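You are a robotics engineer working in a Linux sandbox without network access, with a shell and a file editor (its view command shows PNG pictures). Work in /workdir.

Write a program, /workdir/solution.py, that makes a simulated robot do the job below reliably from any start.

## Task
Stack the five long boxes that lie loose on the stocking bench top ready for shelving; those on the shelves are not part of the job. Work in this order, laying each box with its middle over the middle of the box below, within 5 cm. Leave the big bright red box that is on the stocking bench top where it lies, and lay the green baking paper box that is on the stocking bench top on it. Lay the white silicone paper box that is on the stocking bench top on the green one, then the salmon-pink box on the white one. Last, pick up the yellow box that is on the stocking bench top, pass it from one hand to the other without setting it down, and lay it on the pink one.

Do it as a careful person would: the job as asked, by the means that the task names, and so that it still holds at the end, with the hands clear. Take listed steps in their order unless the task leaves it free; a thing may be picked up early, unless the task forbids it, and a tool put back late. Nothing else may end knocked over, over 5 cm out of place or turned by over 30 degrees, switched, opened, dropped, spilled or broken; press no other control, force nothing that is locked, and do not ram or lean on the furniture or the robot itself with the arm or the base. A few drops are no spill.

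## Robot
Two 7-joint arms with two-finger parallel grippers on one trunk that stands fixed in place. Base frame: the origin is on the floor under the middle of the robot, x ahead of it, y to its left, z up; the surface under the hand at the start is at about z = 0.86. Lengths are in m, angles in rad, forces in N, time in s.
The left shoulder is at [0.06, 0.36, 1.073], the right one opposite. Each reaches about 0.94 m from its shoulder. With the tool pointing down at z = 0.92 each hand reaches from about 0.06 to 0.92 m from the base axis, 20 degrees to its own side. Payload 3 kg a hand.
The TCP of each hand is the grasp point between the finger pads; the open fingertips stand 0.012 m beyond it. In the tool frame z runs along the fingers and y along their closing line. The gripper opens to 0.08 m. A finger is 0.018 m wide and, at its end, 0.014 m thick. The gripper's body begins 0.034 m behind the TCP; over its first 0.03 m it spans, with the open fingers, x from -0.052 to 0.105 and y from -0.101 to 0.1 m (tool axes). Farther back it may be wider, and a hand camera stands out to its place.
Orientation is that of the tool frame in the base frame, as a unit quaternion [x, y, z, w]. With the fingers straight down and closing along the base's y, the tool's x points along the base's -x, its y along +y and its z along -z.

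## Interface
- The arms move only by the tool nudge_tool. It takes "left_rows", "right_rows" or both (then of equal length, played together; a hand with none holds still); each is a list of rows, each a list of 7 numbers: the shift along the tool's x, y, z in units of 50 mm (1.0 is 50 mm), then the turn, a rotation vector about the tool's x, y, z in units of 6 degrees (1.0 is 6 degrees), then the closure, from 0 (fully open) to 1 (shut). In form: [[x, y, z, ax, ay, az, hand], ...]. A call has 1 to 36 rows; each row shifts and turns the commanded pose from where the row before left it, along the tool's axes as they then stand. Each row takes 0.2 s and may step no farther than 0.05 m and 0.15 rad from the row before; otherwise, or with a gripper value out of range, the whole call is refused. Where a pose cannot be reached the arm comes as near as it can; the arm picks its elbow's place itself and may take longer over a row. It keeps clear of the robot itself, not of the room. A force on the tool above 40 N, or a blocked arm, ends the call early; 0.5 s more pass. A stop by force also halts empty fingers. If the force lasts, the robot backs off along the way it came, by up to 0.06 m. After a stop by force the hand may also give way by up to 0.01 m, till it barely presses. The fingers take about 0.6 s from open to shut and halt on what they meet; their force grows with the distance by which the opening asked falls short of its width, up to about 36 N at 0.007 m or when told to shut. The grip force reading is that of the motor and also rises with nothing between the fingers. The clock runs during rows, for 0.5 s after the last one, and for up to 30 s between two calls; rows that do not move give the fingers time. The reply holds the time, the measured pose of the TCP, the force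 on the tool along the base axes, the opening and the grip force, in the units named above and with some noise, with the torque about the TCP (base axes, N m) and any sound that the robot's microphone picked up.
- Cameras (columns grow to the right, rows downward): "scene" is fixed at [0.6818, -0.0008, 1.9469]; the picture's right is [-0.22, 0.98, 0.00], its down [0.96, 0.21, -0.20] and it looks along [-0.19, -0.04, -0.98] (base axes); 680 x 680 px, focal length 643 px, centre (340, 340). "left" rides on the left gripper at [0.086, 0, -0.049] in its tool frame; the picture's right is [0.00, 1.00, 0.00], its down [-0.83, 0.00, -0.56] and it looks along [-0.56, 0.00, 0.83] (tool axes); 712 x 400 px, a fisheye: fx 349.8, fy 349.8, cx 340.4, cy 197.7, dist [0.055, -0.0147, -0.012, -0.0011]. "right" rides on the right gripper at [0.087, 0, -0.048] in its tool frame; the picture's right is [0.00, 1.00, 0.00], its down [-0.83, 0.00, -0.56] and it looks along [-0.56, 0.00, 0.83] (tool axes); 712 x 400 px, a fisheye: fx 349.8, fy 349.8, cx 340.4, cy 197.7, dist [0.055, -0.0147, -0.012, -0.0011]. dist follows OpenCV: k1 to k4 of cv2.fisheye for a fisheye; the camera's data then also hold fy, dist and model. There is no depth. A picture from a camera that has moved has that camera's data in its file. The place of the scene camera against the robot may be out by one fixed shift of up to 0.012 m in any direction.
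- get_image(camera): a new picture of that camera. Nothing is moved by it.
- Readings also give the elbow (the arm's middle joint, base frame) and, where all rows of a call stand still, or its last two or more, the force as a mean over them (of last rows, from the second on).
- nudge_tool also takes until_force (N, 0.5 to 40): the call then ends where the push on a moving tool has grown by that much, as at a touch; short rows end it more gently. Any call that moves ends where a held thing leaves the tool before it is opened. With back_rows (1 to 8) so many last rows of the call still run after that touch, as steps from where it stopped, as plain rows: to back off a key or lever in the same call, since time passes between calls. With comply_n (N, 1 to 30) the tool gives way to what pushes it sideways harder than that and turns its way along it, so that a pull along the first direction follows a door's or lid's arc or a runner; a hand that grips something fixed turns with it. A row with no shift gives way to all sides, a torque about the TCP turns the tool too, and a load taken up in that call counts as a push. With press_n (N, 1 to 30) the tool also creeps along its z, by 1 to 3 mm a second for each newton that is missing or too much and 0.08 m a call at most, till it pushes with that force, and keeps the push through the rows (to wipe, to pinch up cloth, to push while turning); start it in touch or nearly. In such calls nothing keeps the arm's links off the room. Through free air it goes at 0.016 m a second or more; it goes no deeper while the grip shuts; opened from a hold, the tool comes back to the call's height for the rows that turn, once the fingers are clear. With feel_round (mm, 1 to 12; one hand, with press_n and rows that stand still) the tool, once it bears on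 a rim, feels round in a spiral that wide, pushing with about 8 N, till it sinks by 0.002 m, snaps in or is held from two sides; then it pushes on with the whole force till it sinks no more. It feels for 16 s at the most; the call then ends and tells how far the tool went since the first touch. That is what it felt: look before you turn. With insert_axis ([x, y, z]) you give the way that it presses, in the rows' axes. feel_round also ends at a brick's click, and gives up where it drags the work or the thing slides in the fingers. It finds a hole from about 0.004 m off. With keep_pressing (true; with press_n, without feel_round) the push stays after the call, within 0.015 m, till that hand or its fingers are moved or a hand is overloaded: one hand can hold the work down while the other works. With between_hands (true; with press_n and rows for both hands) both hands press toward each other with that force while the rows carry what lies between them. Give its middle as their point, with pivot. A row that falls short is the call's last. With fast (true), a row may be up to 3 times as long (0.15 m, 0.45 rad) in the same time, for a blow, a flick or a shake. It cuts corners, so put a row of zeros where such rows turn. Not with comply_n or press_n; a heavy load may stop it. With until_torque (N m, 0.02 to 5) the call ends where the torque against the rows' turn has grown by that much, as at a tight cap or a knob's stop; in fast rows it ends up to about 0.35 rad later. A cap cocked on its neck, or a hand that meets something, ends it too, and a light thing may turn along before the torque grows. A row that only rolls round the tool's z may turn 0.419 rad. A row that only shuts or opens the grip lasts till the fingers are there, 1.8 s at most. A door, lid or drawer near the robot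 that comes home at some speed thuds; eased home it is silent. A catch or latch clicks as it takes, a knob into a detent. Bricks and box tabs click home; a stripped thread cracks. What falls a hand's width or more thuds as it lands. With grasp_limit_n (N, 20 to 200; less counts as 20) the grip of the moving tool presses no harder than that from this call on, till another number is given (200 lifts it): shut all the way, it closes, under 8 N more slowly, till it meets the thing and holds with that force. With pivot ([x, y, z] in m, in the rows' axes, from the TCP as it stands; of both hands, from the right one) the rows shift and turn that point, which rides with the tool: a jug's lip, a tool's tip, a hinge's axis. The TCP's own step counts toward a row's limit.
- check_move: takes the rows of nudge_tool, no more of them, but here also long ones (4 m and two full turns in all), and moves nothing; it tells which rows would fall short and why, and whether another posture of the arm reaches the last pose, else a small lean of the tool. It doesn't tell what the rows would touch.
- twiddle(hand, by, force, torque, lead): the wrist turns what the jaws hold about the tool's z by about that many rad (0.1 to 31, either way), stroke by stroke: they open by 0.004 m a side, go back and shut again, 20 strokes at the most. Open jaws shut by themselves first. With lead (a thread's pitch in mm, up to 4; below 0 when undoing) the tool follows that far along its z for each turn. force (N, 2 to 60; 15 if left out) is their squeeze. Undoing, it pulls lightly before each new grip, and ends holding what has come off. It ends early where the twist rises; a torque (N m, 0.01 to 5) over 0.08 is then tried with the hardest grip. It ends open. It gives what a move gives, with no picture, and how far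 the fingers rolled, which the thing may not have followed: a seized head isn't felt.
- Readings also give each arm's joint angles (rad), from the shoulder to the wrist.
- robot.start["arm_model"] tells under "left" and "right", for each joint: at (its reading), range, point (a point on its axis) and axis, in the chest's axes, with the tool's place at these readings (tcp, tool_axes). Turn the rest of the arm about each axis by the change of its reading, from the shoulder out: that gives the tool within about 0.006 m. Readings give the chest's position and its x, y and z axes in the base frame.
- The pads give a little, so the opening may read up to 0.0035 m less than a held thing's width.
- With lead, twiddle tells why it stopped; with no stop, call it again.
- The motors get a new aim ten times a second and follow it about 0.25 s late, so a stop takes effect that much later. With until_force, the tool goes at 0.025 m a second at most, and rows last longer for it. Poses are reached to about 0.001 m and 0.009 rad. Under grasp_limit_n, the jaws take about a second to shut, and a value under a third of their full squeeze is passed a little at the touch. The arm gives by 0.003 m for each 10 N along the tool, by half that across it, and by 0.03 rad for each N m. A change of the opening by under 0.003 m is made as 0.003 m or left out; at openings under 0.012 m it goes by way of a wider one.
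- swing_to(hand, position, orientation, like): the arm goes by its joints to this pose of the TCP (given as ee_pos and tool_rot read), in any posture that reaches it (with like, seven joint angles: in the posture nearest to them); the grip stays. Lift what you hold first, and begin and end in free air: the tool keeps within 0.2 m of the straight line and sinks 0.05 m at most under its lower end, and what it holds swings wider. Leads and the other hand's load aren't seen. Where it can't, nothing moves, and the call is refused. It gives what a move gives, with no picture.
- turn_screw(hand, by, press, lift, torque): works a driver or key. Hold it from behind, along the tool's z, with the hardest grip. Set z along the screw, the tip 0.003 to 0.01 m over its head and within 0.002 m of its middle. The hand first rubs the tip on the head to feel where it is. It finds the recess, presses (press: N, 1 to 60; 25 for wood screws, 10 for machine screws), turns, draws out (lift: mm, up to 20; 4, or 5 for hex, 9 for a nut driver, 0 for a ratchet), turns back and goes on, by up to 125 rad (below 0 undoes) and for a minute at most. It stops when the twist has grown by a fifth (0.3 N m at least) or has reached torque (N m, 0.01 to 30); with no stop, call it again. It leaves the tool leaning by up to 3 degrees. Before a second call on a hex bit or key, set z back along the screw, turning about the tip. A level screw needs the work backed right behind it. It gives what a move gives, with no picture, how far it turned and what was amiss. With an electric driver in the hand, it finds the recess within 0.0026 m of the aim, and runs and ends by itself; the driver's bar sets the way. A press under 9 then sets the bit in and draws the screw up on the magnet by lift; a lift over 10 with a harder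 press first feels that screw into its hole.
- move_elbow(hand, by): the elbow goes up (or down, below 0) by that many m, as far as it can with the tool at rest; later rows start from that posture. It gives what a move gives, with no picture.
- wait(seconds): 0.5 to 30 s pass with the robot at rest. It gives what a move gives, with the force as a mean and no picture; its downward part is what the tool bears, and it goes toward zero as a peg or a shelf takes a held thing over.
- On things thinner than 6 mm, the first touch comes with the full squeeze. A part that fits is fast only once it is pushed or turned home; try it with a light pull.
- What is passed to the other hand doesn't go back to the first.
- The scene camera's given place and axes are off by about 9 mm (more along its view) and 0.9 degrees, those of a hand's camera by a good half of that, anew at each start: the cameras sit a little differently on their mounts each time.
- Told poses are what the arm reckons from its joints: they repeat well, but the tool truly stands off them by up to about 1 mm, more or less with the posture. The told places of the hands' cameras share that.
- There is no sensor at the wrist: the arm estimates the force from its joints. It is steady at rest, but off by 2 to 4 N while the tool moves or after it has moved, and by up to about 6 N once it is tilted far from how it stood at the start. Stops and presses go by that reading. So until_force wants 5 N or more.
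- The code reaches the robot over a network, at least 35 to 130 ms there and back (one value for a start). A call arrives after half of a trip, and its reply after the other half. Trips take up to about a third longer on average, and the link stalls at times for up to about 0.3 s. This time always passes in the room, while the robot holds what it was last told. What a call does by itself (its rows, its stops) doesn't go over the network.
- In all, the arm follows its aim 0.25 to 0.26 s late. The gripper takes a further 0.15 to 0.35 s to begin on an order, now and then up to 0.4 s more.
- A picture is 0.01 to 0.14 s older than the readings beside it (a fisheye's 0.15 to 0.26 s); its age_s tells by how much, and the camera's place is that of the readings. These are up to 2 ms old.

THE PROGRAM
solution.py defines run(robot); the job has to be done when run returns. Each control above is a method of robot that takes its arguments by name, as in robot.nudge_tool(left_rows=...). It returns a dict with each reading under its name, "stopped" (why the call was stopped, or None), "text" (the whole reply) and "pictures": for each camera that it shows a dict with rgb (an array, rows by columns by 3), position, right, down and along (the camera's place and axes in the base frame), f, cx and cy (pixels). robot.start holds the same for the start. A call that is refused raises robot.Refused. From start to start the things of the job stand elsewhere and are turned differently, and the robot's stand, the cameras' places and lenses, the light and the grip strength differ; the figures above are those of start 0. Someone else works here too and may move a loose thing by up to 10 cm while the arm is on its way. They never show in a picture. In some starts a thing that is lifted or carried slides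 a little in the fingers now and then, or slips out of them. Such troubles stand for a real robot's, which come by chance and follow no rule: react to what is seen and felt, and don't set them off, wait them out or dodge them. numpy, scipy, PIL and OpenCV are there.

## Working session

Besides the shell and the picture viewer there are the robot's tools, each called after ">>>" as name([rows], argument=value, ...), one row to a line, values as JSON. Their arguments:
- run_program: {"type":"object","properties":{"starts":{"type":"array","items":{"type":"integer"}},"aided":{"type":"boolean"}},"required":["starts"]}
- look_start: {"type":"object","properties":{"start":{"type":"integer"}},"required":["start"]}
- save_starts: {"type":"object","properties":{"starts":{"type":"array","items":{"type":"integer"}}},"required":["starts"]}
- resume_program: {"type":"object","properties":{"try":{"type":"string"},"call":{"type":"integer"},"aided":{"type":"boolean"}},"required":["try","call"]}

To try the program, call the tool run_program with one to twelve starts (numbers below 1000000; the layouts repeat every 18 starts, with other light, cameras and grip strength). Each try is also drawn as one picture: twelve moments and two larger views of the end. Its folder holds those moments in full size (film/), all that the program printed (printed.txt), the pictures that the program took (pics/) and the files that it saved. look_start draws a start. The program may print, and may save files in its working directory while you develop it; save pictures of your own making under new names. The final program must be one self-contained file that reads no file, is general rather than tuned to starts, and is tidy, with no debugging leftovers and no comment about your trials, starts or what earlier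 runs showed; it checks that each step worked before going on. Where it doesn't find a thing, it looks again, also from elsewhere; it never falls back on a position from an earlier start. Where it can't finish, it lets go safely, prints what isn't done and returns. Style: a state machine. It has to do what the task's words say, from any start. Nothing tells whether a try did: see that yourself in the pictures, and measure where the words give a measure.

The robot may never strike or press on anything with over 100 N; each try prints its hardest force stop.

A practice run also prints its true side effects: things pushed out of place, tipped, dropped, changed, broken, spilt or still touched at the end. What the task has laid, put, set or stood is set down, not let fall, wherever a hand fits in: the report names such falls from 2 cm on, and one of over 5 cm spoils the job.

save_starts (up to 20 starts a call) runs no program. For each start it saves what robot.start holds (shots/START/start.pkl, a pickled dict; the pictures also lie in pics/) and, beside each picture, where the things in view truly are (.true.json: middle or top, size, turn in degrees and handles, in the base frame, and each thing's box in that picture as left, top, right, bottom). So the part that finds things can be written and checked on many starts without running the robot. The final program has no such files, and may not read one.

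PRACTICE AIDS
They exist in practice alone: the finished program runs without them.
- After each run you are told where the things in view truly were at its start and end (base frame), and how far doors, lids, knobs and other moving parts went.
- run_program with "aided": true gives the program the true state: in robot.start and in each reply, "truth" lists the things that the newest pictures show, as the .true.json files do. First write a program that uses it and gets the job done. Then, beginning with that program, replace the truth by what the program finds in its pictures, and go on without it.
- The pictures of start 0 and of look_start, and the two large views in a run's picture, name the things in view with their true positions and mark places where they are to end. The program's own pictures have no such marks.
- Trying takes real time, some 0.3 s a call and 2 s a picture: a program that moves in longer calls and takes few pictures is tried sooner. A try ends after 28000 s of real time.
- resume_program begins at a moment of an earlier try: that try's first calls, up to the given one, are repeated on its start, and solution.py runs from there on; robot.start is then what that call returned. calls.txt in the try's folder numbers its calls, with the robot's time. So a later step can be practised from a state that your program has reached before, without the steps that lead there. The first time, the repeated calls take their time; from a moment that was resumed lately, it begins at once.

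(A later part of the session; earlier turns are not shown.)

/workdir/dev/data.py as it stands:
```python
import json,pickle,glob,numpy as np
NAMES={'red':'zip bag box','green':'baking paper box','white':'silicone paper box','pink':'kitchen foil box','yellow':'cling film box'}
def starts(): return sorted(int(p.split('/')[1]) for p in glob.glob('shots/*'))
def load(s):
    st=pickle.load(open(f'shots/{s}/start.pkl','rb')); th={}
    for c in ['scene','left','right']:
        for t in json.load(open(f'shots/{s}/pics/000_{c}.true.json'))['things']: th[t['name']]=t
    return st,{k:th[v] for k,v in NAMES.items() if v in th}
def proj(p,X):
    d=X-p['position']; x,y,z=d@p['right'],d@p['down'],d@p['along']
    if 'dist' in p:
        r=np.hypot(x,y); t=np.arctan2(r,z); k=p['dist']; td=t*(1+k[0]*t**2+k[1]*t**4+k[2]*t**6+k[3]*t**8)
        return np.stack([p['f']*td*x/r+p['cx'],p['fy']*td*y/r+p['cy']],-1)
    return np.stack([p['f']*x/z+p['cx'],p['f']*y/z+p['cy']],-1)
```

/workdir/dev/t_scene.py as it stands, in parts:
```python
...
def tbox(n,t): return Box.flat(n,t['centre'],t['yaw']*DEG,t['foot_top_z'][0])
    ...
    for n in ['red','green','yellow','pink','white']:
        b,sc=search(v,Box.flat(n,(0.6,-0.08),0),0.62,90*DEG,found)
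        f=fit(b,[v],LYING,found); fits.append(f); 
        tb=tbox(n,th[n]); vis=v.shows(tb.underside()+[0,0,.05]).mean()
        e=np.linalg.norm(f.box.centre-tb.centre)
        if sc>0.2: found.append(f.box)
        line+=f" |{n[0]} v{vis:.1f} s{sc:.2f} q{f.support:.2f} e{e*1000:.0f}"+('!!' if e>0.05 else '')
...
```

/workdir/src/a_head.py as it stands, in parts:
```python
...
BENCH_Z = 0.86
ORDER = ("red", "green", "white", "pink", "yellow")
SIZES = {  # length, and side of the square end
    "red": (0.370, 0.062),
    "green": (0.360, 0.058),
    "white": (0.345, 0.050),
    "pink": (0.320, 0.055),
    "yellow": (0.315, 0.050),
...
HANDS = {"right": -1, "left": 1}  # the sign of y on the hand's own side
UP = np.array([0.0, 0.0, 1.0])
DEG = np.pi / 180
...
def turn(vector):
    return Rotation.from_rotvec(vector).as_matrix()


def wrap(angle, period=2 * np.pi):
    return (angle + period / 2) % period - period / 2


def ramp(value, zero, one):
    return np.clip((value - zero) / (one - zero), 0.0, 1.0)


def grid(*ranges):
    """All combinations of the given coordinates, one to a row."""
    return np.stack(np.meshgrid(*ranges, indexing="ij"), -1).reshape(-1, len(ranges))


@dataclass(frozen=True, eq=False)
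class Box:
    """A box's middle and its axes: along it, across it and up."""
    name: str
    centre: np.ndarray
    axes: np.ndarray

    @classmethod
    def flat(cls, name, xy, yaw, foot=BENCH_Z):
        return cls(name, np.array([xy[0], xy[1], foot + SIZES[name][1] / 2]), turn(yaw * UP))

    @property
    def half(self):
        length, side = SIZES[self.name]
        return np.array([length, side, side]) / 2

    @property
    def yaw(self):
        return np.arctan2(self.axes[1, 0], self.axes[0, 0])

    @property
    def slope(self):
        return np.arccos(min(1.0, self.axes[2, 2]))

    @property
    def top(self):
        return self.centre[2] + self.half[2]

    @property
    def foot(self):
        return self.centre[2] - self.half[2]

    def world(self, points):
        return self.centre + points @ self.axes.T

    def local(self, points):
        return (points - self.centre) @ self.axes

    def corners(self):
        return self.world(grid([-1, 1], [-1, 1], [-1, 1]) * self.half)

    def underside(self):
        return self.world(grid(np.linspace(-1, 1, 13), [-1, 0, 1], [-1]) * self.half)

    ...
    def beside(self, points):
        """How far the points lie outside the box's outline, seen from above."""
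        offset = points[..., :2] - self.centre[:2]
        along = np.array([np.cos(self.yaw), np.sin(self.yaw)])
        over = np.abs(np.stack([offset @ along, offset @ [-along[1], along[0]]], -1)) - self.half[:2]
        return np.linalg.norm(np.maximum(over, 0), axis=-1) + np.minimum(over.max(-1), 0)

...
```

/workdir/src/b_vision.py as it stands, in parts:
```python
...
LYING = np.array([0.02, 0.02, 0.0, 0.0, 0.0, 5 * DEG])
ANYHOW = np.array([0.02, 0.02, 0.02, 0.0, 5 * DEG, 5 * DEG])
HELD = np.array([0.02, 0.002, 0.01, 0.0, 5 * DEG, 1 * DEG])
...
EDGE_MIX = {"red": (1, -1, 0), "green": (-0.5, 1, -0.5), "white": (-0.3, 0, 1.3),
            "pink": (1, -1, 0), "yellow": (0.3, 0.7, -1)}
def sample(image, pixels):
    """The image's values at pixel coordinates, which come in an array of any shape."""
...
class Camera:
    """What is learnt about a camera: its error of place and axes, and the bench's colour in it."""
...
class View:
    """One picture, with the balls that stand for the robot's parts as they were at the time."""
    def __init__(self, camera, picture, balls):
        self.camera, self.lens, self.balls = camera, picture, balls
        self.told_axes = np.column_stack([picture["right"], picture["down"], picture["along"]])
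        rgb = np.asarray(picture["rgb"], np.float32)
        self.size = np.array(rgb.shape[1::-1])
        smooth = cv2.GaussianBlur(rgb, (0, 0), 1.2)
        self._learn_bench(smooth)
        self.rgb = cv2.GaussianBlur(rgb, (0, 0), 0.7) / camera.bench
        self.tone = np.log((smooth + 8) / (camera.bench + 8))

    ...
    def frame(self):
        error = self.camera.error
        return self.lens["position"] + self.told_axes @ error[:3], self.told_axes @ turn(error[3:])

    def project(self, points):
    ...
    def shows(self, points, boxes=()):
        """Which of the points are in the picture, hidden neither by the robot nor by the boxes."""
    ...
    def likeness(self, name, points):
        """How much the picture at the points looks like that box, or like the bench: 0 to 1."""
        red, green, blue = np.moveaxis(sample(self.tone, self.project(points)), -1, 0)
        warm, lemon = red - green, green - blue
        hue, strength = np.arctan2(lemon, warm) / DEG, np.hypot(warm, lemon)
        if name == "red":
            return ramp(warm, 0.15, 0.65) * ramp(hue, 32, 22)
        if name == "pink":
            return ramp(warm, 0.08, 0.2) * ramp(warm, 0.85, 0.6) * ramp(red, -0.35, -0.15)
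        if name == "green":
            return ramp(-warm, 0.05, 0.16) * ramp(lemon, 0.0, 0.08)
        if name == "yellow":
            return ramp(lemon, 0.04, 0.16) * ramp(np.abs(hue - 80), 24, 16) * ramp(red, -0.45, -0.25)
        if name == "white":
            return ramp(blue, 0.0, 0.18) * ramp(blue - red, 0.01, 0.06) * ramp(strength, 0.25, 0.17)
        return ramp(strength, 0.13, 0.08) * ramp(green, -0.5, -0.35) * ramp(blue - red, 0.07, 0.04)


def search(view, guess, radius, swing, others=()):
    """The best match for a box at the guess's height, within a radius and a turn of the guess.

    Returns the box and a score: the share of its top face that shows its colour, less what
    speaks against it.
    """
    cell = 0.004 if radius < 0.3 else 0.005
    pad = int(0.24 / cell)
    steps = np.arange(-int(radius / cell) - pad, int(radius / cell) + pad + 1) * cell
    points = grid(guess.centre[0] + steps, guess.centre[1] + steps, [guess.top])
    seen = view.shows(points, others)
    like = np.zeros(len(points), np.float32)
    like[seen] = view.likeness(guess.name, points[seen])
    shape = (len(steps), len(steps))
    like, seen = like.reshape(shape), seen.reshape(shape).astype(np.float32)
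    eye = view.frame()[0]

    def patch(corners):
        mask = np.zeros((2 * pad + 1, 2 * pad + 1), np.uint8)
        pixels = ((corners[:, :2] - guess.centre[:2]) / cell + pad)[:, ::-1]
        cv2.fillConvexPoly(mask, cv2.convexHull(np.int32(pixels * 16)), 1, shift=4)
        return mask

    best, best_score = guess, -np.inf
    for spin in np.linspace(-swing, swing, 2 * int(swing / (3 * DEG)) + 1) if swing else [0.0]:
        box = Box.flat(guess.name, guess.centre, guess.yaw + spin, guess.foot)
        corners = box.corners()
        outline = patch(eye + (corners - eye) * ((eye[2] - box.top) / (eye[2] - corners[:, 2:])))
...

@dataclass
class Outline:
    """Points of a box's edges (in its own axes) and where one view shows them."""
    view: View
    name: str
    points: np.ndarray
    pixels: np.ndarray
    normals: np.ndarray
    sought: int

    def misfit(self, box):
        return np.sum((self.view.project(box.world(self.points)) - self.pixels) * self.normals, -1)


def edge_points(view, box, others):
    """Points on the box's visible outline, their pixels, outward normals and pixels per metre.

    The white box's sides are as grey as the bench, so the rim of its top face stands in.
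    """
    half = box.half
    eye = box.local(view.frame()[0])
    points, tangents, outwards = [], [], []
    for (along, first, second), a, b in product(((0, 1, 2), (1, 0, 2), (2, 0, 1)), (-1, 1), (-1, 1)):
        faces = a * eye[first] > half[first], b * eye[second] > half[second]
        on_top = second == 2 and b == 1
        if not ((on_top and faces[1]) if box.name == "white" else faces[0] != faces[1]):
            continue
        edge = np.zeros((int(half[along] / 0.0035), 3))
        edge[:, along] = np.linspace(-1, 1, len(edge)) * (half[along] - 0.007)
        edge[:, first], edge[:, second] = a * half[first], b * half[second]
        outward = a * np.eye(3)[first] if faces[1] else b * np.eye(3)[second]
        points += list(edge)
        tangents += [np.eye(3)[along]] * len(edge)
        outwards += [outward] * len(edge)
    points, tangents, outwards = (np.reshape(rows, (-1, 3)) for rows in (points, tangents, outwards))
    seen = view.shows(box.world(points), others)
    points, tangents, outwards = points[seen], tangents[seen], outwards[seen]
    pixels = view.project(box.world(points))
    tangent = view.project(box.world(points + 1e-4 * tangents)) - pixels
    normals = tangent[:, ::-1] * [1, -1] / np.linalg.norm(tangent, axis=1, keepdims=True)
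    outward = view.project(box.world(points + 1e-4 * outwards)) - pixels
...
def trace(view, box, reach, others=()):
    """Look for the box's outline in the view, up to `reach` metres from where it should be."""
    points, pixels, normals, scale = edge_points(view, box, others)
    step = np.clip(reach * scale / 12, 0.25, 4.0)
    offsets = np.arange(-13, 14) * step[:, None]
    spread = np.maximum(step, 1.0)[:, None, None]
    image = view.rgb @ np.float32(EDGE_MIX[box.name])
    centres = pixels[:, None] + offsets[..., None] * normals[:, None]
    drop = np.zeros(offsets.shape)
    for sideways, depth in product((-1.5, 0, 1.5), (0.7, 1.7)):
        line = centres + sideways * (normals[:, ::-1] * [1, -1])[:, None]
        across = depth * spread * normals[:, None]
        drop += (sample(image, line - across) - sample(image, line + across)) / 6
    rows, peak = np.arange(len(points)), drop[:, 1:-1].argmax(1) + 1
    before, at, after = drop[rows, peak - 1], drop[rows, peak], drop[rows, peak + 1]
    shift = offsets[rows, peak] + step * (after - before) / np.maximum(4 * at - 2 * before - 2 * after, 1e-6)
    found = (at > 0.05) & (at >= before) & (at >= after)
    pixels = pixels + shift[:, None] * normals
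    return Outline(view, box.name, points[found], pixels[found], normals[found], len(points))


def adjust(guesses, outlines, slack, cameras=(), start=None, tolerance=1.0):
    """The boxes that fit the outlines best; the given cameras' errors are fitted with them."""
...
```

View /workdir/dev/a.png

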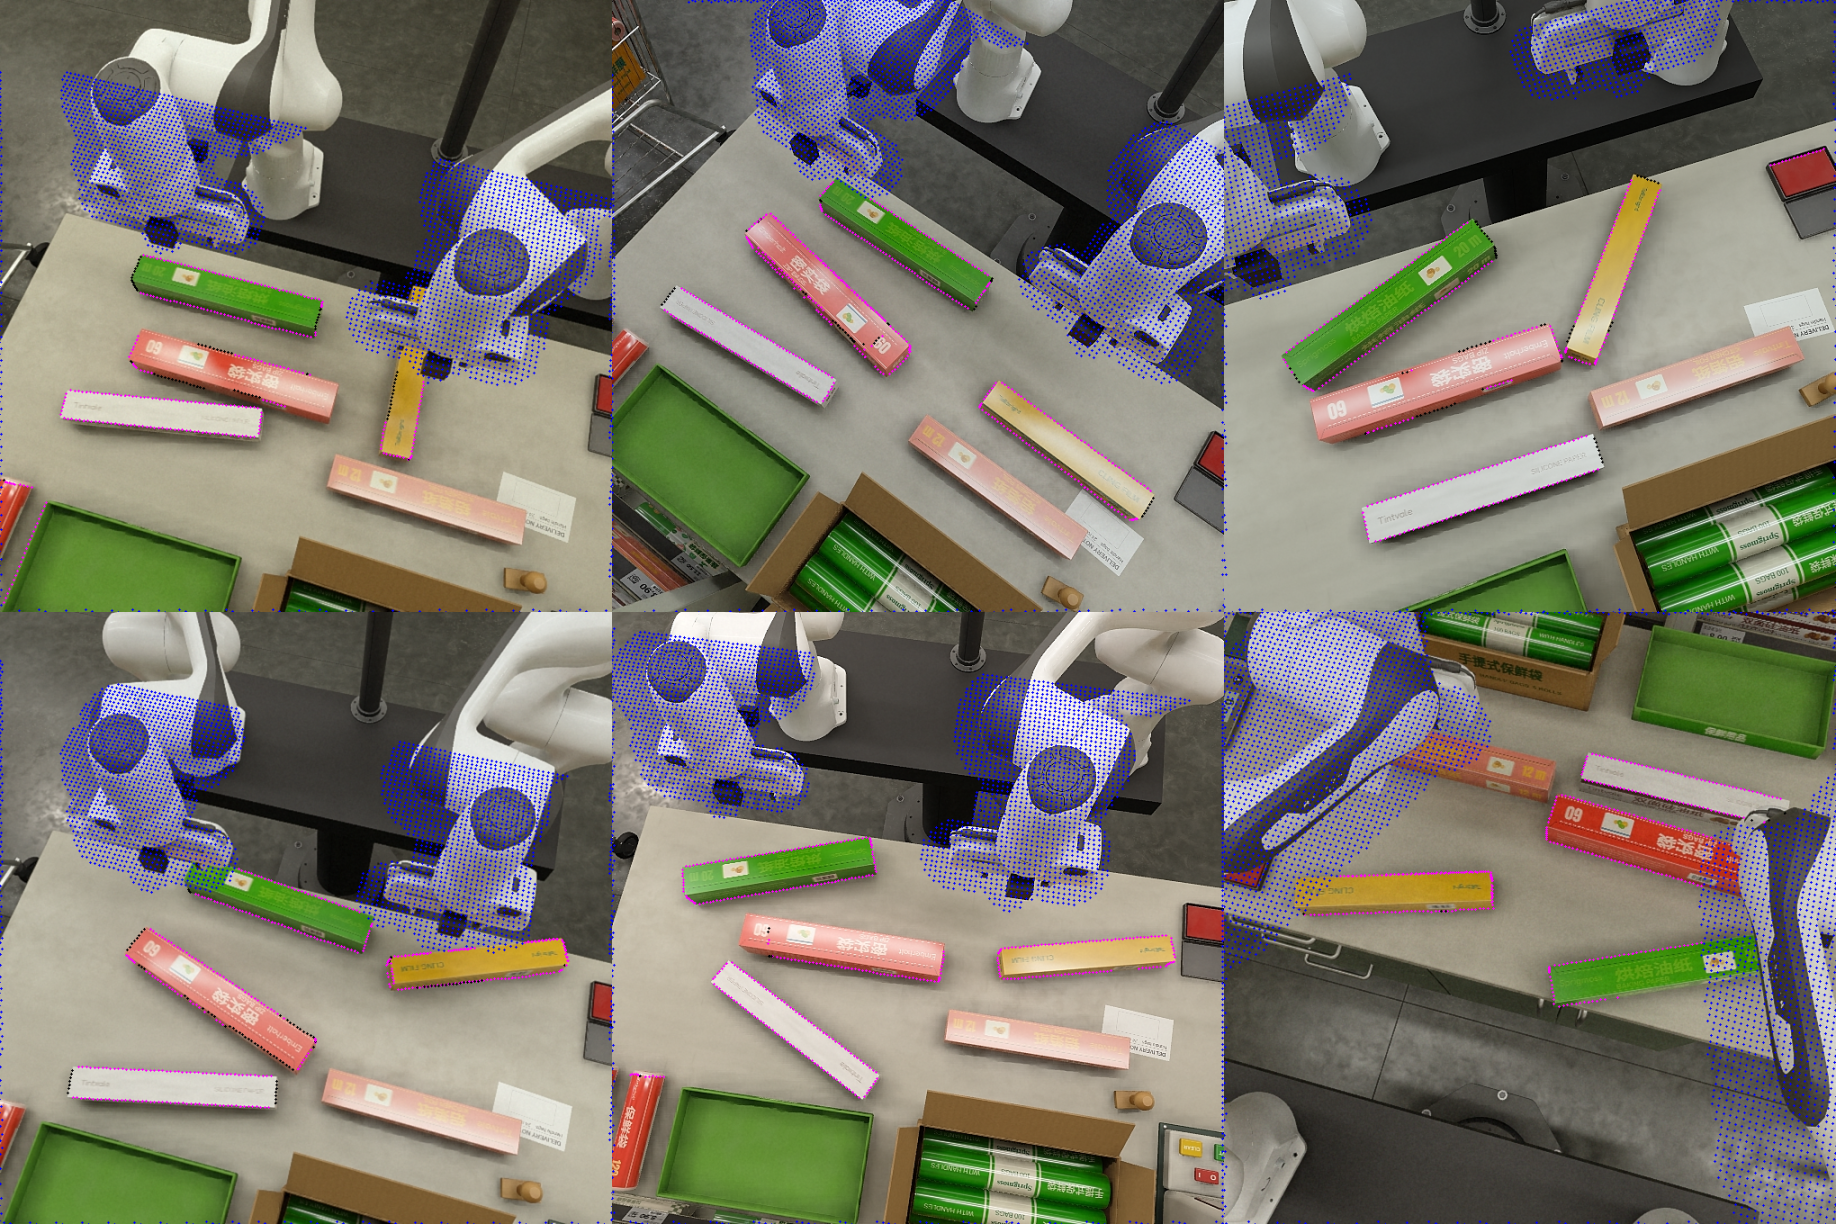

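```bash
cd /workdir; python3 - <<'E'
import re
s=open('src/b_vision.py').read()
a=s.index('        if name == "red":'); b=s.index('def search(')
s=s[:a]+'''        if name == "red":
            return ramp(warm, 0.04, 0.14) * ramp(hue, 26, 16) * ramp(red, -0.45, -0.25)
        if name == "pink":
            return (ramp(warm, 0.03, 0.09) * ramp(warm, 0.85, 0.6) * ramp(red, -0.25, -0.05)
                    * ramp(warm / (strength + 1e-6), 0.15, 0.3))
        if name == "green":
            return ramp(-warm, 0.04, 0.12) * ramp(lemon, 0.0, 0.06)
        if name == "yellow":
            return ramp(lemon, 0.03, 0.12) * ramp(np.abs(hue - 80), 24, 17) * ramp(red, -0.45, -0.25)
        if name == "white":
            return ramp(blue, 0.0, 0.18) * ramp(blue - red, 0.01, 0.06) * ramp(strength, 0.25, 0.17)
        if name == "glare":
            return ramp(green, 0.1, 0.2) * ramp(strength, 0.25, 0.17)
        return ramp(strength, 0.13, 0.08) * ramp(green, -0.5, -0.35) * ramp(blue - red, 0.07, 0.04)


def search(view, guess, radius, swing, others=(), count=1):
    """The best matches for a box at the guess's height, within a radius and a turn of the guess.

    Each comes with a score: the share of its top face that shows its colour, less what speaks
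    against it. Glare and white print speak neither for nor against.
    """
    cell = 0.004 if radius < 0.3 else 0.005
    pad = int(0.24 / cell)
    steps = np.arange(-int(radius / cell) - pad, int(radius / cell) + pad + 1) * cell
    points = grid(guess.centre[0] + steps, guess.centre[1] + steps, [guess.top])
    seen = view.shows(points, others)
    like, unlike = np.zeros((2, len(points)), np.float32)
    like[seen] = view.likeness(guess.name, points[seen])
    unlike[seen] = (1 - like[seen]) * (1 - view.likeness("glare", points[seen]))
    like, unlike = like.reshape(len(steps), -1), unlike.reshape(len(steps), -1)
    eye = view.frame()[0]

    def patch(corners):
        mask = np.zeros((2 * pad + 1, 2 * pad + 1), np.uint8)
        pixels = ((corners[:, :2] - guess.centre[:2]) / cell + pad)[:, ::-1]
        cv2.fillConvexPoly(mask, cv2.convexHull(np.int32(pixels * 16)), 1, shift=4)
        return mask

    def grown(mask, cells):
        return cv2.dilate(mask, np.ones((2 * cells + 1, 2 * cells + 1), np.uint8)).astype(np.float32)

    yaws = guess.yaw + np.linspace(-swing, swing, 2 * round(swing / (3 * DEG)) + 1)
    scores = []
    for yaw in yaws:
        corners = Box.flat(guess.name, guess.centre, yaw, guess.foot).corners()
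        outline = patch(eye + (corners - eye) * ((eye[2] - guess.top) / (eye[2] - corners[:, 2:])))
        face, ring = grown(patch(corners), 0), grown(outline, 5) - grown(outline, 1)
        scores.append((cv2.matchTemplate(like, face - 2.0 * ring, cv2.TM_CCORR)
                       - cv2.matchTemplate(unlike, 0.6 * face, cv2.TM_CCORR)) / face.sum())
    scores = np.reshape(scores, (len(yaws), -1))
    best_yaws, scores = yaws[scores.argmax(0)], scores.max(0)
    places = guess.centre[:2] + grid(steps[pad:-pad], steps[pad:-pad])
    matches = []
    for _ in range(count):
        best = scores.argmax()
        matches.append((Box.flat(guess.name, places[best], best_yaws[best], guess.foot), float(scores[best])))
        scores[matches[-1][0].beside(places) < 0.02] = -np.inf
    return matches


'''+s[s.index('@dataclass\nclass Outline'):]
s=s.replace('''    normals: np.ndarray
    sought: int
''','''    normals: np.ndarray
    sought: np.ndarray  # all the points that were looked for
''').replace("normals[found], len(points))","normals[found], points)")
a=s.index('@dataclass\nclass Fit')
s=s[:a]+'''@dataclass
class Fit:
    """A box fitted to pictures, and how well they bear it out."""
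    box: Box
    outlines: list
    sides: int      # points of the long edges that were found where the box puts them
    ends: int       # the same for the edges of its ends
    support: float  # the share of such points among those looked for, the ends weighing more


def fit(guess, views, slack, others=(), reaches=(0.010, 0.005, 0.003)):
    """Fit a box to its outline in the views, starting from a guess."""
    box, x = guess, np.zeros(6)
    for reach in reaches:
        outlines = [trace(view, box, reach, others) for view in views]
        boxes, x = adjust({guess.name: guess}, outlines, slack, start=x, tolerance=reach / 0.003)
        box = boxes[guess.name]

    def tally(points):
        on_end = np.abs(points[:, 0]) > box.half[0] - 1e-6
        return np.array([np.sum(~on_end), np.sum(on_end)])

    found, sought = np.zeros((2, 2), int)
    for outline in outlines:
        distance = np.linalg.norm(box.world(outline.points) - outline.view.frame()[0], axis=1)
        good = np.abs(outline.misfit(box)) < 1.0 + 0.0008 * outline.view.lens["f"] / distance
        found += tally(outline.points[good])
        sought += tally(outline.sought)
    return Fit(box, outlines, *found, found @ [1, 4] / max(1, sought @ [1, 4]))


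def find(view, guess, radius, swing, slack, others=(), more_views=()):
    """Search a view for a box and fit it. Returns the fit and its merit, or None and 0."""
    best, best_merit = None, 0.0
    for match, score in search(view, guess, radius, swing, others, 3 if radius > 0.3 else 1):
        if score > 0.15:
            found = fit(match, [view, *more_views], slack, others)
            merit = score * found.support ** 2
            if found.support > 0.5 and found.sides > 30 and merit > best_merit:
                best, best_merit = found, merit
    return best, best_merit
'''
s=s.replace('''ANYHOW = np''','''LEVEL = np.array([0.02, 0.02, 0.015, 0.0, 0.0, 5 * DEG])
ANYHOW = np''')
open('src/b_vision.py','w').write(s)
t=open('dev/t_scene.py').read()
t=t.replace('''        b,sc=search(v,Box.flat(n,(0.6,-0.08),0),0.62,90*DEG,found)
        f=fit(b,[v],LYING,found); fits.append(f); 
        tb=tbox(n,th[n]); vis=v.shows(tb.underside()+[0,0,.05]).mean()
''','''        f,sc=find(v,Box.flat(n,(0.6,-0.08),0),0.62,90*DEG,LEVEL,found)
        tb=tbox(n,th[n]); vis=v.shows(tb.underside()+[0,0,.05]).mean()
        if f is None:
            line+=f" |{n[0]} v{vis:.1f} none"+('!!' if vis>0.5 else ''); continue
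        fits.append(f)
''').replace("if sc>0.2: found","found").replace("e>0.05","e>0.08")
open('dev/t_scene.py','w').write(t)
E
time python3 dev/t_scene.py
```

```text
101  |r v0.6 s0.51 q1.00 e123!! |g v0.5 s0.36 q0.93 e27 |y v0.7 s0.59 q0.91 e28 |p v1.0 s0.82 q1.00 e22 |w v1.0 s0.74 q1.00 e23 1.3
113  |r v1.0 s0.89 q1.00 e13 |g v0.4 s0.17 q0.71 e451!! |y v0.7 s0.42 q0.76 e17 |p v1.0 s0.66 q0.84 e19 |w v1.0 s0.83 q1.00 e13 1.3
120  |r v0.7 s0.68 q1.00 e34 |g v0.5 s0.43 q0.97 e93!! |y v0.6 s0.49 q1.00 e6 |p v0.9 s0.79 q1.00 e8 |w v1.0 s0.83 q1.00 e3 1.7
125  |r v1.0 s0.75 q0.90 e17 |g v0.7 none!! |y v0.4 none |p v1.0 s0.92 q1.00 e14 |w v1.0 s0.80 q1.00 e15 1.7
red 42 score [0.3  0.5  0.86] support [0.6  0.75 1.  ] err [0.019 0.042]
green 20 score [0.35 0.49 0.76] support [0.62 0.73 0.93] err [0.017 0.031]
white 56 score [0.72 0.76 0.81] support [0.98 1.   1.  ] err [0.017 0.042]
pink 45 score [0.51 0.66 0.83] support [0.73 0.88 1.  ] err [0.017 0.04 ]
yellow 13 score [0.4  0.58 0.85] support [0.66 0.81 0.98] err [0.018 0.044]
real	1m44.016s
user	2m4.749s
sys	0m1.495s
```

```bash
cd /workdir; python3 - <<'E'
s=open('src/a_head.py').read()
a=s.index('@dataclass(frozen=True, eq=False)\nclass Box')
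s=s[:a]+'''@dataclass(frozen=True, eq=False)
class Frame:
    """A place and three axes. `a @ b` puts b, given in a's axes, where a is given."""
    centre: np.ndarray
    axes: np.ndarray

    @property
    def yaw(self):
        return np.arctan2(self.axes[1, 0], self.axes[0, 0])

    def world(self, points):
        return self.centre + points @ self.axes.T

    def local(self, points):
        return (points - self.centre) @ self.axes

    def __matmul__(self, other):
        return replace(other, centre=self.world(other.centre), axes=self.axes @ other.axes)

    def inverse(self):
        return Frame(-self.centre @ self.axes, self.axes.T)

    def moved(self, shift):
        return replace(self, centre=self.centre + shift)

    def shifted(self, step):
        """Moved by a shift and a rotation vector, both in its own axes."""
        return replace(self, centre=self.world(np.asarray(step[:3])), axes=self.axes @ turn(step[3:]))

    def near(self, other, distance, angle):
        return (np.linalg.norm(self.centre - other.centre) < distance
                and Rotation.from_matrix(self.axes.T @ other.axes).magnitude() < angle)


@dataclass(frozen=True, eq=False)
class Box(Frame):
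    """A box's middle and its axes: along it, across it and up."""
    name: str

    @classmethod
    def flat(cls, name, xy, yaw, foot=BENCH_Z):
        return cls(np.array([xy[0], xy[1], foot + SIZES[name][1] / 2]), turn(yaw * UP), name)

    @property
    def half(self):
        length, side = SIZES[self.name]
        return np.array([length, side, side]) / 2

    @property
    def slope(self):
        return np.arccos(min(1.0, self.axes[2, 2]))

    @property
    def top(self):
        return self.centre[2] + self.half[2]

    @property
    def foot(self):
        return self.centre[2] - self.half[2]

    def reversed(self):
        return self.shifted([0, 0, 0, 0, 0, np.pi])

    def corners(self):
        return self.world(grid([-1, 1], [-1, 1], [-1, 1]) * self.half)

    def underside(self):
        return self.world(grid(np.linspace(-1, 1, 13), [-1, 0, 1], [-1]) * self.half)

    def beside(self, points):
        """How far the points lie outside the box's outline, seen from above."""
        flat = (points[..., :2] - self.centre[:2]) @ turn(self.yaw * UP)[:2, :2]
        over = np.abs(flat) - self.half[:2]
        return np.linalg.norm(np.maximum(over, 0), axis=-1) + np.minimum(over.max(-1), 0)

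    def above(self, points):
        """How far the points lie over the top face."""
        along = np.clip(self.local(points)[..., 0], -self.half[0], self.half[0])
        return points[..., 2] - self.top - along * self.axes[2, 0]

    def hides(self, eye, points, margin):
        """Which of the points the box, grown by the margin, hides from the eye."""
        start = self.local(eye)
        rays = self.local(points) - start + 1e-9
        low, high = (-self.half - margin - start) / rays, (self.half + margin - start) / rays
        enter, leave = np.minimum(low, high).max(-1), np.maximum(low, high).min(-1)
        return (enter < leave) & (enter < 1) & (leave > 0)

    def carrying(self, name):
        """Where that box belongs on this one."""
        return Box.flat(name, self.centre, self.yaw, self.top)

    def bears(self, other):
        """Whether the other box rests on this one, in any way."""
        return other.centre[2] > self.centre[2] + 0.012 and self.beside(other.underside()).min() < -0.005

    def bears_squarely(self, other):
        along, across, _ = self.local(other.centre)
        return (abs(other.foot - self.top) < 0.012 and other.slope < 4 * DEG and abs(along) < 0.03
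                and abs(across) < 0.014 and abs(wrap(other.yaw - self.yaw, np.pi)) < 10 * DEG)


class Setback(Exception):
    """A step did not work out."""
'''
open('src/a_head.py','w').write(s)

s=open('src/b_vision.py').read()
s=s.replace('''    places = guess.centre[:2] + grid(steps[pad:-pad], steps[pad:-pad])
''','''    places = guess.centre[:2] + grid(steps[pad:-pad], steps[pad:-pad])
    scores -= 0.03 * np.linalg.norm(places - guess.centre[:2], axis=1) / radius
''')
s=s.replace('''    normals: np.ndarray
    sought''','''    normals: np.ndarray  # outward, scaled so that a misfit of 1 is as large as the noise
    sought''')
s=s.replace('''    return Outline(view, box.name, points[found], pixels[found], normals[found], points)''',
'''    normals = normals / (0.6 + 0.0003 * scale[:, None])
    return Outline(view, box.name, points[found], pixels[found], normals[found], points)''')
s=s.replace('''        distance = np.linalg.norm(box.world(outline.points) - outline.view.frame()[0], axis=1)
        good = np.abs(outline.misfit(box)) < 1.0 + 0.0008 * outline.view.lens["f"] / distance
        found += tally(outline.points[good])''','''        found += tally(outline.points[np.abs(outline.misfit(box)) < 2.2])''')
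s=s.replace('''        self.camera, self.lens, self.balls = camera, picture, balls
        self.told_axes = np.column_stack([picture["right"], picture["down"], picture["along"]])
''','''        self.camera, self.lens, self.balls = camera, picture, balls
        self.told = Frame(np.asarray(picture["position"]),
                          np.column_stack([picture["right"], picture["down"], picture["along"]]))
''')
s=s.replace('''        error = self.camera.error
        return self.lens["position"] + self.told_axes @ error[:3], self.told_axes @ turn(error[3:])
''','''        true = self.told.shifted(self.camera.error)
        return true.centre, true.axes
''')
s+='''

def fit_held(guess, tcp, view):
    """How a held box has sunk and tipped in the fingers, from the picture of that hand's camera."""
    image = view.rgb @ np.float32(EDGE_MIX[guess.name])

    def slid(sink, tip):
        hinge = Frame(tcp, guess.axes)
        return hinge.shifted([0, 0, -sink, 0, tip, 0]) @ hinge.inverse() @ guess

    def contrast(box):
        _, pixels, normals, scale = edge_points(view, box, ())
        across = 0.0015 * scale[:, None] * normals
        drop = sample(image, pixels - across) - sample(image, pixels + across)
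        return np.clip(drop, -0.1, 0.25).sum() / (len(drop) + 6)

    options = [slid(*move) for move in product(np.arange(-0.006, 0.022, 0.003), np.arange(-14, 15, 2) * DEG)]
    return fit(max(options, key=contrast), [view], HELD, reaches=(0.003, 0.002, 0.0015))


class Bench:
    """A map of the bench top: where it is bare, and where other things than the boxes stand."""
    CELL = 0.005
    XS, YS = np.arange(0.15, 1.2, CELL), np.arange(-0.95, 0.9, CELL)

    def __init__(self, view, boxes):
        self.eye = view.frame()[0]
        points = grid(self.XS, self.YS, [BENCH_Z])

        def image(mask):
            return np.uint8(mask).reshape(len(self.XS), -1)

        def opened(mask):
            return cv2.morphologyEx(mask, cv2.MORPH_OPEN, np.ones((3, 3), np.uint8))

        seen = view.shows(points)
        plain = view.likeness("bench", points) > 0.5
        pale = plain | (view.likeness("glare", points) > 0.5) | (view.likeness("white", points) > 0.5)
        boxed = image(np.any([box.hides(self.eye, points, 0.018) for box in boxes], axis=0))
        bare = opened(image(plain & seen))
        _, labels, stats, _ = cv2.connectedComponentsWithStats(bare | boxed)
        bare &= labels == 1 + stats[1:, cv2.CC_STAT_AREA].argmax()
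        top = cv2.fillConvexPoly(np.zeros_like(bare), cv2.convexHull(cv2.findNonZero(bare)), 1)
        free = 1 - opened(1 - (bare | boxed & top))
        clutter = opened(image(seen & ~pale) & top & (1 - boxed))
        self.to_edge, self.to_taken, self.to_clutter = (
            cv2.distanceTransform(np.pad(mask[1:-1, 1:-1], 1), cv2.DIST_L2, 5) * self.CELL
            for mask in (top, free, 1 - clutter))

    def _read(self, distances, points):
        return sample(distances, (points[..., 1::-1] - [self.YS[0], self.XS[0]]) / self.CELL + 0.5)

    def inland(self, points):
        """How far the points are from the edge of the bench."""
        return self._read(self.to_edge, points)

    def room(self, points):
        """How far the bench is bare around the points, the five boxes apart."""
        return self._read(self.to_taken, points)

    def cluttered(self, points):
        """Which of the points may lie in one of the other things on the bench."""
        behind = self.eye + (points - self.eye) * ((self.eye[2] - BENCH_Z) / (self.eye[2] - points[..., 2:]))
        return self._read(self.to_clutter, behind) < 0.008
'''
open('src/b_vision.py','w').write(s)
E
cat > src/c_body.py <<'E'


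# ---------------------------------------------------------------- the robot's body

FULL_OPENING = 0.08
GRIP_LIMIT = 20    # N; the cartons give way under a harder grip
ARM_LENGTH = 0.719   # from the shoulder to the wrist
WRIST_OFFSET = 0.088  # from the wrist to the tool's z axis
HAND_LENGTH = 0.207  # from there to the TCP
DOWN = np.diag([1.0, -1.0, -1.0])


def other_hand(hand):
    return "left" if hand == "right" else "right"


def shoulder(hand):
    return np.array([0.06, HANDS[hand] * 0.36, 1.073])


def upright_tool(position, yaw):
    return Frame(np.array(position, float), turn(yaw * UP) @ DOWN)


def parking(hand):
    """Out of the scene camera's way, with the hand's camera looking across the bench."""
    return upright_tool([0.37, HANDS[hand] * 0.58, 1.2], HANDS[hand] * 90 * DEG)


def reach_left(hand, tool):
    """How much farther the arm could stretch."""
    x, y, z = tool.local(shoulder(hand))
    return ARM_LENGTH - np.hypot(np.hypot(x, y) - WRIST_OFFSET, z + HAND_LENGTH)


def within_reach(hand, tool, spare=0.008):
    """The pose, drawn level towards the shoulder as far as need be."""
    for _ in range(3):
        inward = (shoulder(hand) - tool.centre) * [1, 1, 0]
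        tool = tool.moved(inward / np.linalg.norm(inward) * max(0.0, spare - reach_left(hand, tool)))
    return tool


def wrist_twist(hand, tool):
    """The tool's yaw at which the last joint is in the middle of its range, and the turn from it."""
    x, y, _ = tool.centre - shoulder(hand)
    middle = np.arctan2(y, x) + HANDS[hand] * 135 * DEG
    return middle, wrap(tool.yaw - middle)


def hand_points(hand, tool, opening):
    """Points on the undersides of the fingers, the gripper, its camera, the wrist and the forearm."""
    fingers = [[x, side * (opening / 2 + thickness), z] for x, side, (thickness, z) in
               product((-0.01, 0.01), (-1, 1), ((0, 0.012), (0.014, 0.012), (0.02, -0.012), (0.027, -0.03)))]
    body = grid([-0.03, 0.03], np.linspace(-0.102, 0.102, 9), [-0.034])
    fittings = grid([-0.052, 0.07, 0.105], [-0.016, 0.016], [-0.035])
    back = (shoulder(hand) - tool.centre) * [1, 1, 0]
    back /= np.linalg.norm(back)
    arm = grid(np.arange(0.04, 0.35, 0.05), [-0.08, -0.04, 0, 0.04, 0.08, 0.12])
    arm = (tool.world(np.array([0, 0, -HAND_LENGTH])) + arm[:, :1] * back
           + arm[:, 1:] * HANDS[hand] * np.cross(UP, back) + (0.15 * arm[:, :1] - 0.085) * UP)
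    return np.vstack([tool.world(np.vstack([fingers, body, fittings])), arm])


def clearance(points, boxes):
    """The least distance by which the points pass beside or over the boxes."""
    return min((np.maximum(box.beside(points), box.above(points)).min() for box in boxes), default=1.0)


def joint_frames(model, readings, hand):
    """A point on each joint's axis, and the axis, in the base frame."""
    axes, origin = np.array(readings["chest axes"]).T, np.array(readings["chest position"])
    frames = []
    for angle, rest, point, axis in zip(readings[f"{hand}_joint angles"], model["at"], model["point"], model["axis"]):
        frames.append((origin + axes @ point, axes @ axis))
        axes = axes @ turn((angle - rest) * np.array(axis))
        origin = frames[-1][0] - axes @ point
    return frames


def pose_numbers(hand, tool):
    """Place, yaw and lean. The yaw is unwrapped so that no straight blend passes the joint's stop."""
    yaw = sum(wrist_twist(hand, tool))
    lean = Rotation.from_matrix(upright_tool(tool.centre, yaw).axes.T @ tool.axes).as_rotvec()
    return np.r_[tool.centre, yaw, lean]


def numbers_pose(numbers):
    return upright_tool(numbers[:3], numbers[3]).shifted([0, 0, 0, *numbers[4:]])


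class Arms:
    """The robot's controls, by poses instead of rows."""

    def __init__(self, robot):
        self.robot = robot
        self.readings = robot.start
        self.models = robot.start["arm_model"]
        self.cameras = {name: Camera(name) for name in ("scene", *HANDS)}
        self.aims = {hand: self.tool(hand) for hand in HANDS}
        self.closure = dict.fromkeys(HANDS, 0.0)

    def tool(self, hand):
        return Frame(np.array(self.readings[f"{hand}_ee_pos"]),
                     Rotation.from_quat(self.readings[f"{hand}_tool_rot"]).as_matrix())

    def opening(self, hand):
        return self.readings[f"{hand}_gripper_width"]

    def holds(self, hand, name):
        return (self.readings[f"{hand}_grasp_force"] > 6
                and abs(self.opening(hand) - SIZES[name][1] + 0.001) < 0.007)

    def look(self, camera):
        return self.view(camera, self.robot.get_image(camera=camera))

    def view(self, camera, reply):
        return View(self.cameras[camera], reply["pictures"][camera], self._balls(camera))

    def _balls(self, camera):
        """Balls (x, y, z, radius) that cover the parts of the robot that the camera may see."""
        balls = []

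        def limb(start, end, radius):
            count = int(np.linalg.norm(end - start) / (0.6 * radius)) + 2
            balls.extend([*centre, radius] for centre in np.linspace(start, end, count))

        for hand, side in HANDS.items():
            tool, finger = self.tool(hand), self.opening(hand) / 2 + 0.008
            parts = [([0, y * finger, 0.003], [0, y * (finger + 0.01), -0.035], 0.016) for y in (-1, 1)]
            if hand != camera:
                parts += [([0, -0.08, -0.065], [0, 0.08, -0.065], 0.045),
                          ([-0.035, 0, -0.05], [0.095, 0, -0.055], 0.028),
                          ([0, 0, -0.11], [0, 0, -0.26], 0.062),
                          ([0, 0, -0.13], [0, side * 0.06, -0.13], 0.05)]
                frames = joint_frames(self.models[hand], self.readings, hand)
                elbow, (wrist, hinge) = frames[3][0], frames[5]
                bulge = -side * 0.075 * hinge
                limb(shoulder(hand), elbow, 0.10)
                limb(elbow, (elbow + wrist) / 2, 0.09)
                limb((elbow + wrist + bulge) / 2, wrist + bulge, 0.075)
                limb(wrist + bulge, wrist, 0.07)
                limb(wrist, tool.world(np.array([0, 0, -HAND_LENGTH])), 0.07)
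            for start, end, radius in parts:
                limb(*tool.world(np.array([start, end])), radius)
        return np.array(balls)

    def _nudge(self, hand, rows, **options):
        try:
            self.readings = self.robot.nudge_tool(**{f"{hand}_rows": rows}, grasp_limit_n=GRIP_LIMIT, **options)
        except self.robot.Refused as refusal:
            raise Setback(f"the {hand} arm refused a move: {refusal}") from refusal
        return self.readings["stopped"]

    def set_opening(self, hand, opening):
        self.closure[hand] = 1 - opening / FULL_OPENING
        for _ in range(3):
            self._nudge(hand, [[0.0] * 6 + [self.closure[hand]]] * 2)
            if abs(self.opening(hand) - opening) < 0.004 or (not opening and self.readings[f"{hand}_grasp_force"] > 10):
                break

    def follow(self, hand, poses, step=0.045, **options):
        """Move through the poses, starting and ending gently. Returns why it stopped, or None."""
        pose = self.aims[hand]
        numbers = np.array([pose_numbers(hand, each) for each in (pose, *poses)])
        legs = np.diff(numbers, axis=0)
        turning = np.abs(legs[:, 3]) + np.linalg.norm(legs[:, 4:], axis=1)
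        spans = np.maximum(np.linalg.norm(legs[:, :3], axis=1) / step, turning / (3 * step)) + 1e-6
        marks = np.r_[0, np.cumsum(spans)]
        count = int(marks[-1]) + 3
        paces = np.minimum(np.minimum(np.arange(1, count + 1), np.arange(count, 0, -1)), 3)
        rows = []
        for mark in np.cumsum(paces) / paces.sum() * marks[-1]:
            after = numbers_pose(np.array([np.interp(mark, marks, column) for column in numbers.T]))
            change = pose.inverse() @ after
            rotation = Rotation.from_matrix(change.axes).as_rotvec()
            rows.append([*map(float, np.r_[change.centre / 0.05, rotation / (6 * DEG)]), self.closure[hand]])
            pose = after
        rows.append([0.0] * 6 + [self.closure[hand]])
        for first in range(0, len(rows), 36):
            stopped = self._nudge(hand, rows[first:first + 36], **options)
            if stopped:
                break
        on_aim = not stopped and self.tool(hand).near(pose, 0.004, 2 * DEG)
        self.aims[hand] = pose if on_aim else self.tool(hand)
        return stopped

    def move(self, hand, poses, step=0.045):
        """Move through the poses in free air."""
        stopped = self.follow(hand, poses, step)
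        if not stopped and not self.tool(hand).near(poses[-1], 0.005, 2 * DEG):
            stopped = self.follow(hand, poses[-1:], step)
        if stopped or not self.tool(hand).near(poses[-1], 0.012, 4 * DEG):
            raise Setback(f"the {hand} hand did not get there: {stopped or 'it fell short'}")

    def feel(self, hand, pose, force, step):
        """Move straight towards the pose till something is touched. Returns whether it was."""
        stopped = self.follow(hand, [pose], step, until_force=force)
        return bool(stopped)
E
cat > src/d_plan.py <<'E'


# ---------------------------------------------------------------- planning

PASS_TILT = 8 * DEG     # both wrists lean outward, so that the fingers can be close together
GIVER_OFFSET = 0.056    # from the middle of the box; much more, and it tips in the fingers
TAKER_OFFSET = 0.048
PASS_FOOT = BENCH_Z + 0.07
CARRY_FOOT = BENCH_Z + 0.045
CLUTTER_TOP = BENCH_Z + 0.10


@dataclass(frozen=True)
class Grip:
    """How a hand takes a box from above, with its fingers on the long sides."""
    way: int            # whether the hand's camera lies along the box's axis (1) or against it (-1)
    offset: float       # of the fingers from the box's middle, towards the camera
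    depth: float        # of the TCP under the box's top
    opening: float      # of the fingers before they shut
    tilt: float = 0.0   # of the wrist towards the camera
    lean: float = 0.0   # of the wrist across the box; the box follows as the fingers shut

    def tool(self, box):
        axes = turn([self.lean, 0, 0]) @ np.diag([self.way, -self.way, -1]) @ turn([0, -self.tilt, 0])
        return box @ Frame(np.array([self.way * self.offset, 0, box.half[2] - self.depth]), axes)

    def shut(self):
        return replace(self, lean=0.0)

    @property
    def cost(self):
        return (30 * abs(self.offset) + 100 * (0.023 - self.depth) + 60 * (FULL_OPENING - self.opening)
                + 4 * abs(self.tilt) + 5 * abs(self.lean))


def grips(name, giving=False):
    """The ways to take a box, the most secure first."""
    openings = (FULL_OPENING, SIZES[name][1] + 0.012)
    leans = np.array([0, -5, 5, -11, 11]) * DEG
    if giving:
        ways = product((1, -1), [GIVER_OFFSET], [0.019], openings, [PASS_TILT], leans)
    else:
        offsets = (0, -0.02, 0.02, -0.038, 0.038)
        ways = [*product((1, -1), offsets, (0.023, 0.015), openings, [0], leans),
                *product((1, -1), offsets, [0.018], openings, (-PASS_TILT, PASS_TILT), [0])]
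    return sorted((Grip(*way) for way in ways), key=lambda grip: grip.cost)


def taker_grip(giver_grip):
    return Grip(-giver_grip.way, TAKER_OFFSET, giver_grip.depth, FULL_OPENING, PASS_TILT)


@dataclass
class Errand:
    """One box to be taken somewhere."""
    name: str
    hand: str
    grip: Grip
    goal: Box
    cost: float
    stacking: bool = False
    meeting: Box = None  # where it is passed to the other hand, if it is


def stack_of(boxes):
    """The boxes that lie as they should, from the bottom up."""
    stack = [boxes["red"]]
    for name in ORDER[1:]:
        if name not in boxes or not stack[-1].bears_squarely(boxes[name]):
            break
        stack.append(boxes[name])
    return stack


def apart_from(boxes, *names):
    return [box for name, box in boxes.items() if name not in names]


class Planner:
    """Chooses the next errand, and the ways that the hands go."""

    def __init__(self, bench):
        self.bench = bench
        self.failed = []  # poses of the tool that did not work out

    def pose_cost(self, hand, tool, opening, obstacles, gap_needed=0.005):
        spare = min(reach_left(hand, tool), reach_left(hand, tool.moved(0.03 * UP)))
        if spare < 0.008 or abs(wrist_twist(hand, tool)[1]) > 140 * DEG:
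            return np.inf
        points = hand_points(hand, tool, opening)
        gap = clearance(points, obstacles) - gap_needed
        if gap < 0:
            return np.inf
        low = points[points[:, 2] < CLUTTER_TOP]
        return (2 * ramp(gap, 0.012, 0) + ramp(spare, 0.035, 0.008) + 0.15 * self.bench.cluttered(low).sum()
                + 0.3 * abs(wrap(tool.yaw - HANDS[hand] * 90 * DEG))
                + 2 * sum(tool.near(failed, 0.012, 4 * DEG) for failed in self.failed))

    def best_end(self, hand, grip, start, goal, obstacles):
        """Which way round the hand lays the box at the goal, and at what cost."""
        yaw = pose_numbers(hand, grip.tool(start))[3]
        options = []
        for end in (goal, goal.reversed()):
            tool = grip.shut().tool(end)
            swing = abs(pose_numbers(hand, tool)[3] - yaw)
            options.append((self.pose_cost(hand, tool, grip.opening, obstacles) + 0.4 * swing, end))
        return min(options, key=lambda option: option[0])

    def carry(self, box, goal, obstacles, hands=HANDS):
        """The best errand that takes the box to the goal in one hand, or None."""
        best, best_cost = None, np.inf
        for hand in hands:
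            if min(reach_left(hand, upright_tool(end.centre, 0)) for end in (box, goal)) < -0.08:
                continue
            for grip in grips(box.name):
                if grip.cost >= best_cost:
                    break
                cost = grip.cost + self.pose_cost(hand, grip.tool(box), grip.opening, obstacles)
                if cost < best_cost:
                    end_cost, end = self.best_end(hand, grip, box, goal, obstacles)
                    if cost + end_cost < best_cost:
                        best_cost = cost + end_cost
                        best = Errand(box.name, hand, grip, end, best_cost)
        return best

    def meeting_place(self, box, goal, obstacles):
        """A place low over the bare bench where both hands can hold the box, lying along y."""
        grip = Grip(1, GIVER_OFFSET, 0.019, FULL_OPENING, PASS_TILT)
        options = []
        for xy in grid(np.arange(0.38, 0.68, 0.03), np.arange(-0.2, 0.36, 0.04)):
            place = Box.flat(box.name, xy, 90 * DEG, PASS_FOOT)
            cost = (np.linalg.norm(xy - box.centre[:2]) + np.linalg.norm(xy - goal.centre[:2]) + abs(xy[1])
                    + 2 * ramp(self.bench.inland(place.centre), 0.12, 0.02)
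                    + ramp(self.bench.room(place.underside()).min(), 0.03, 0)
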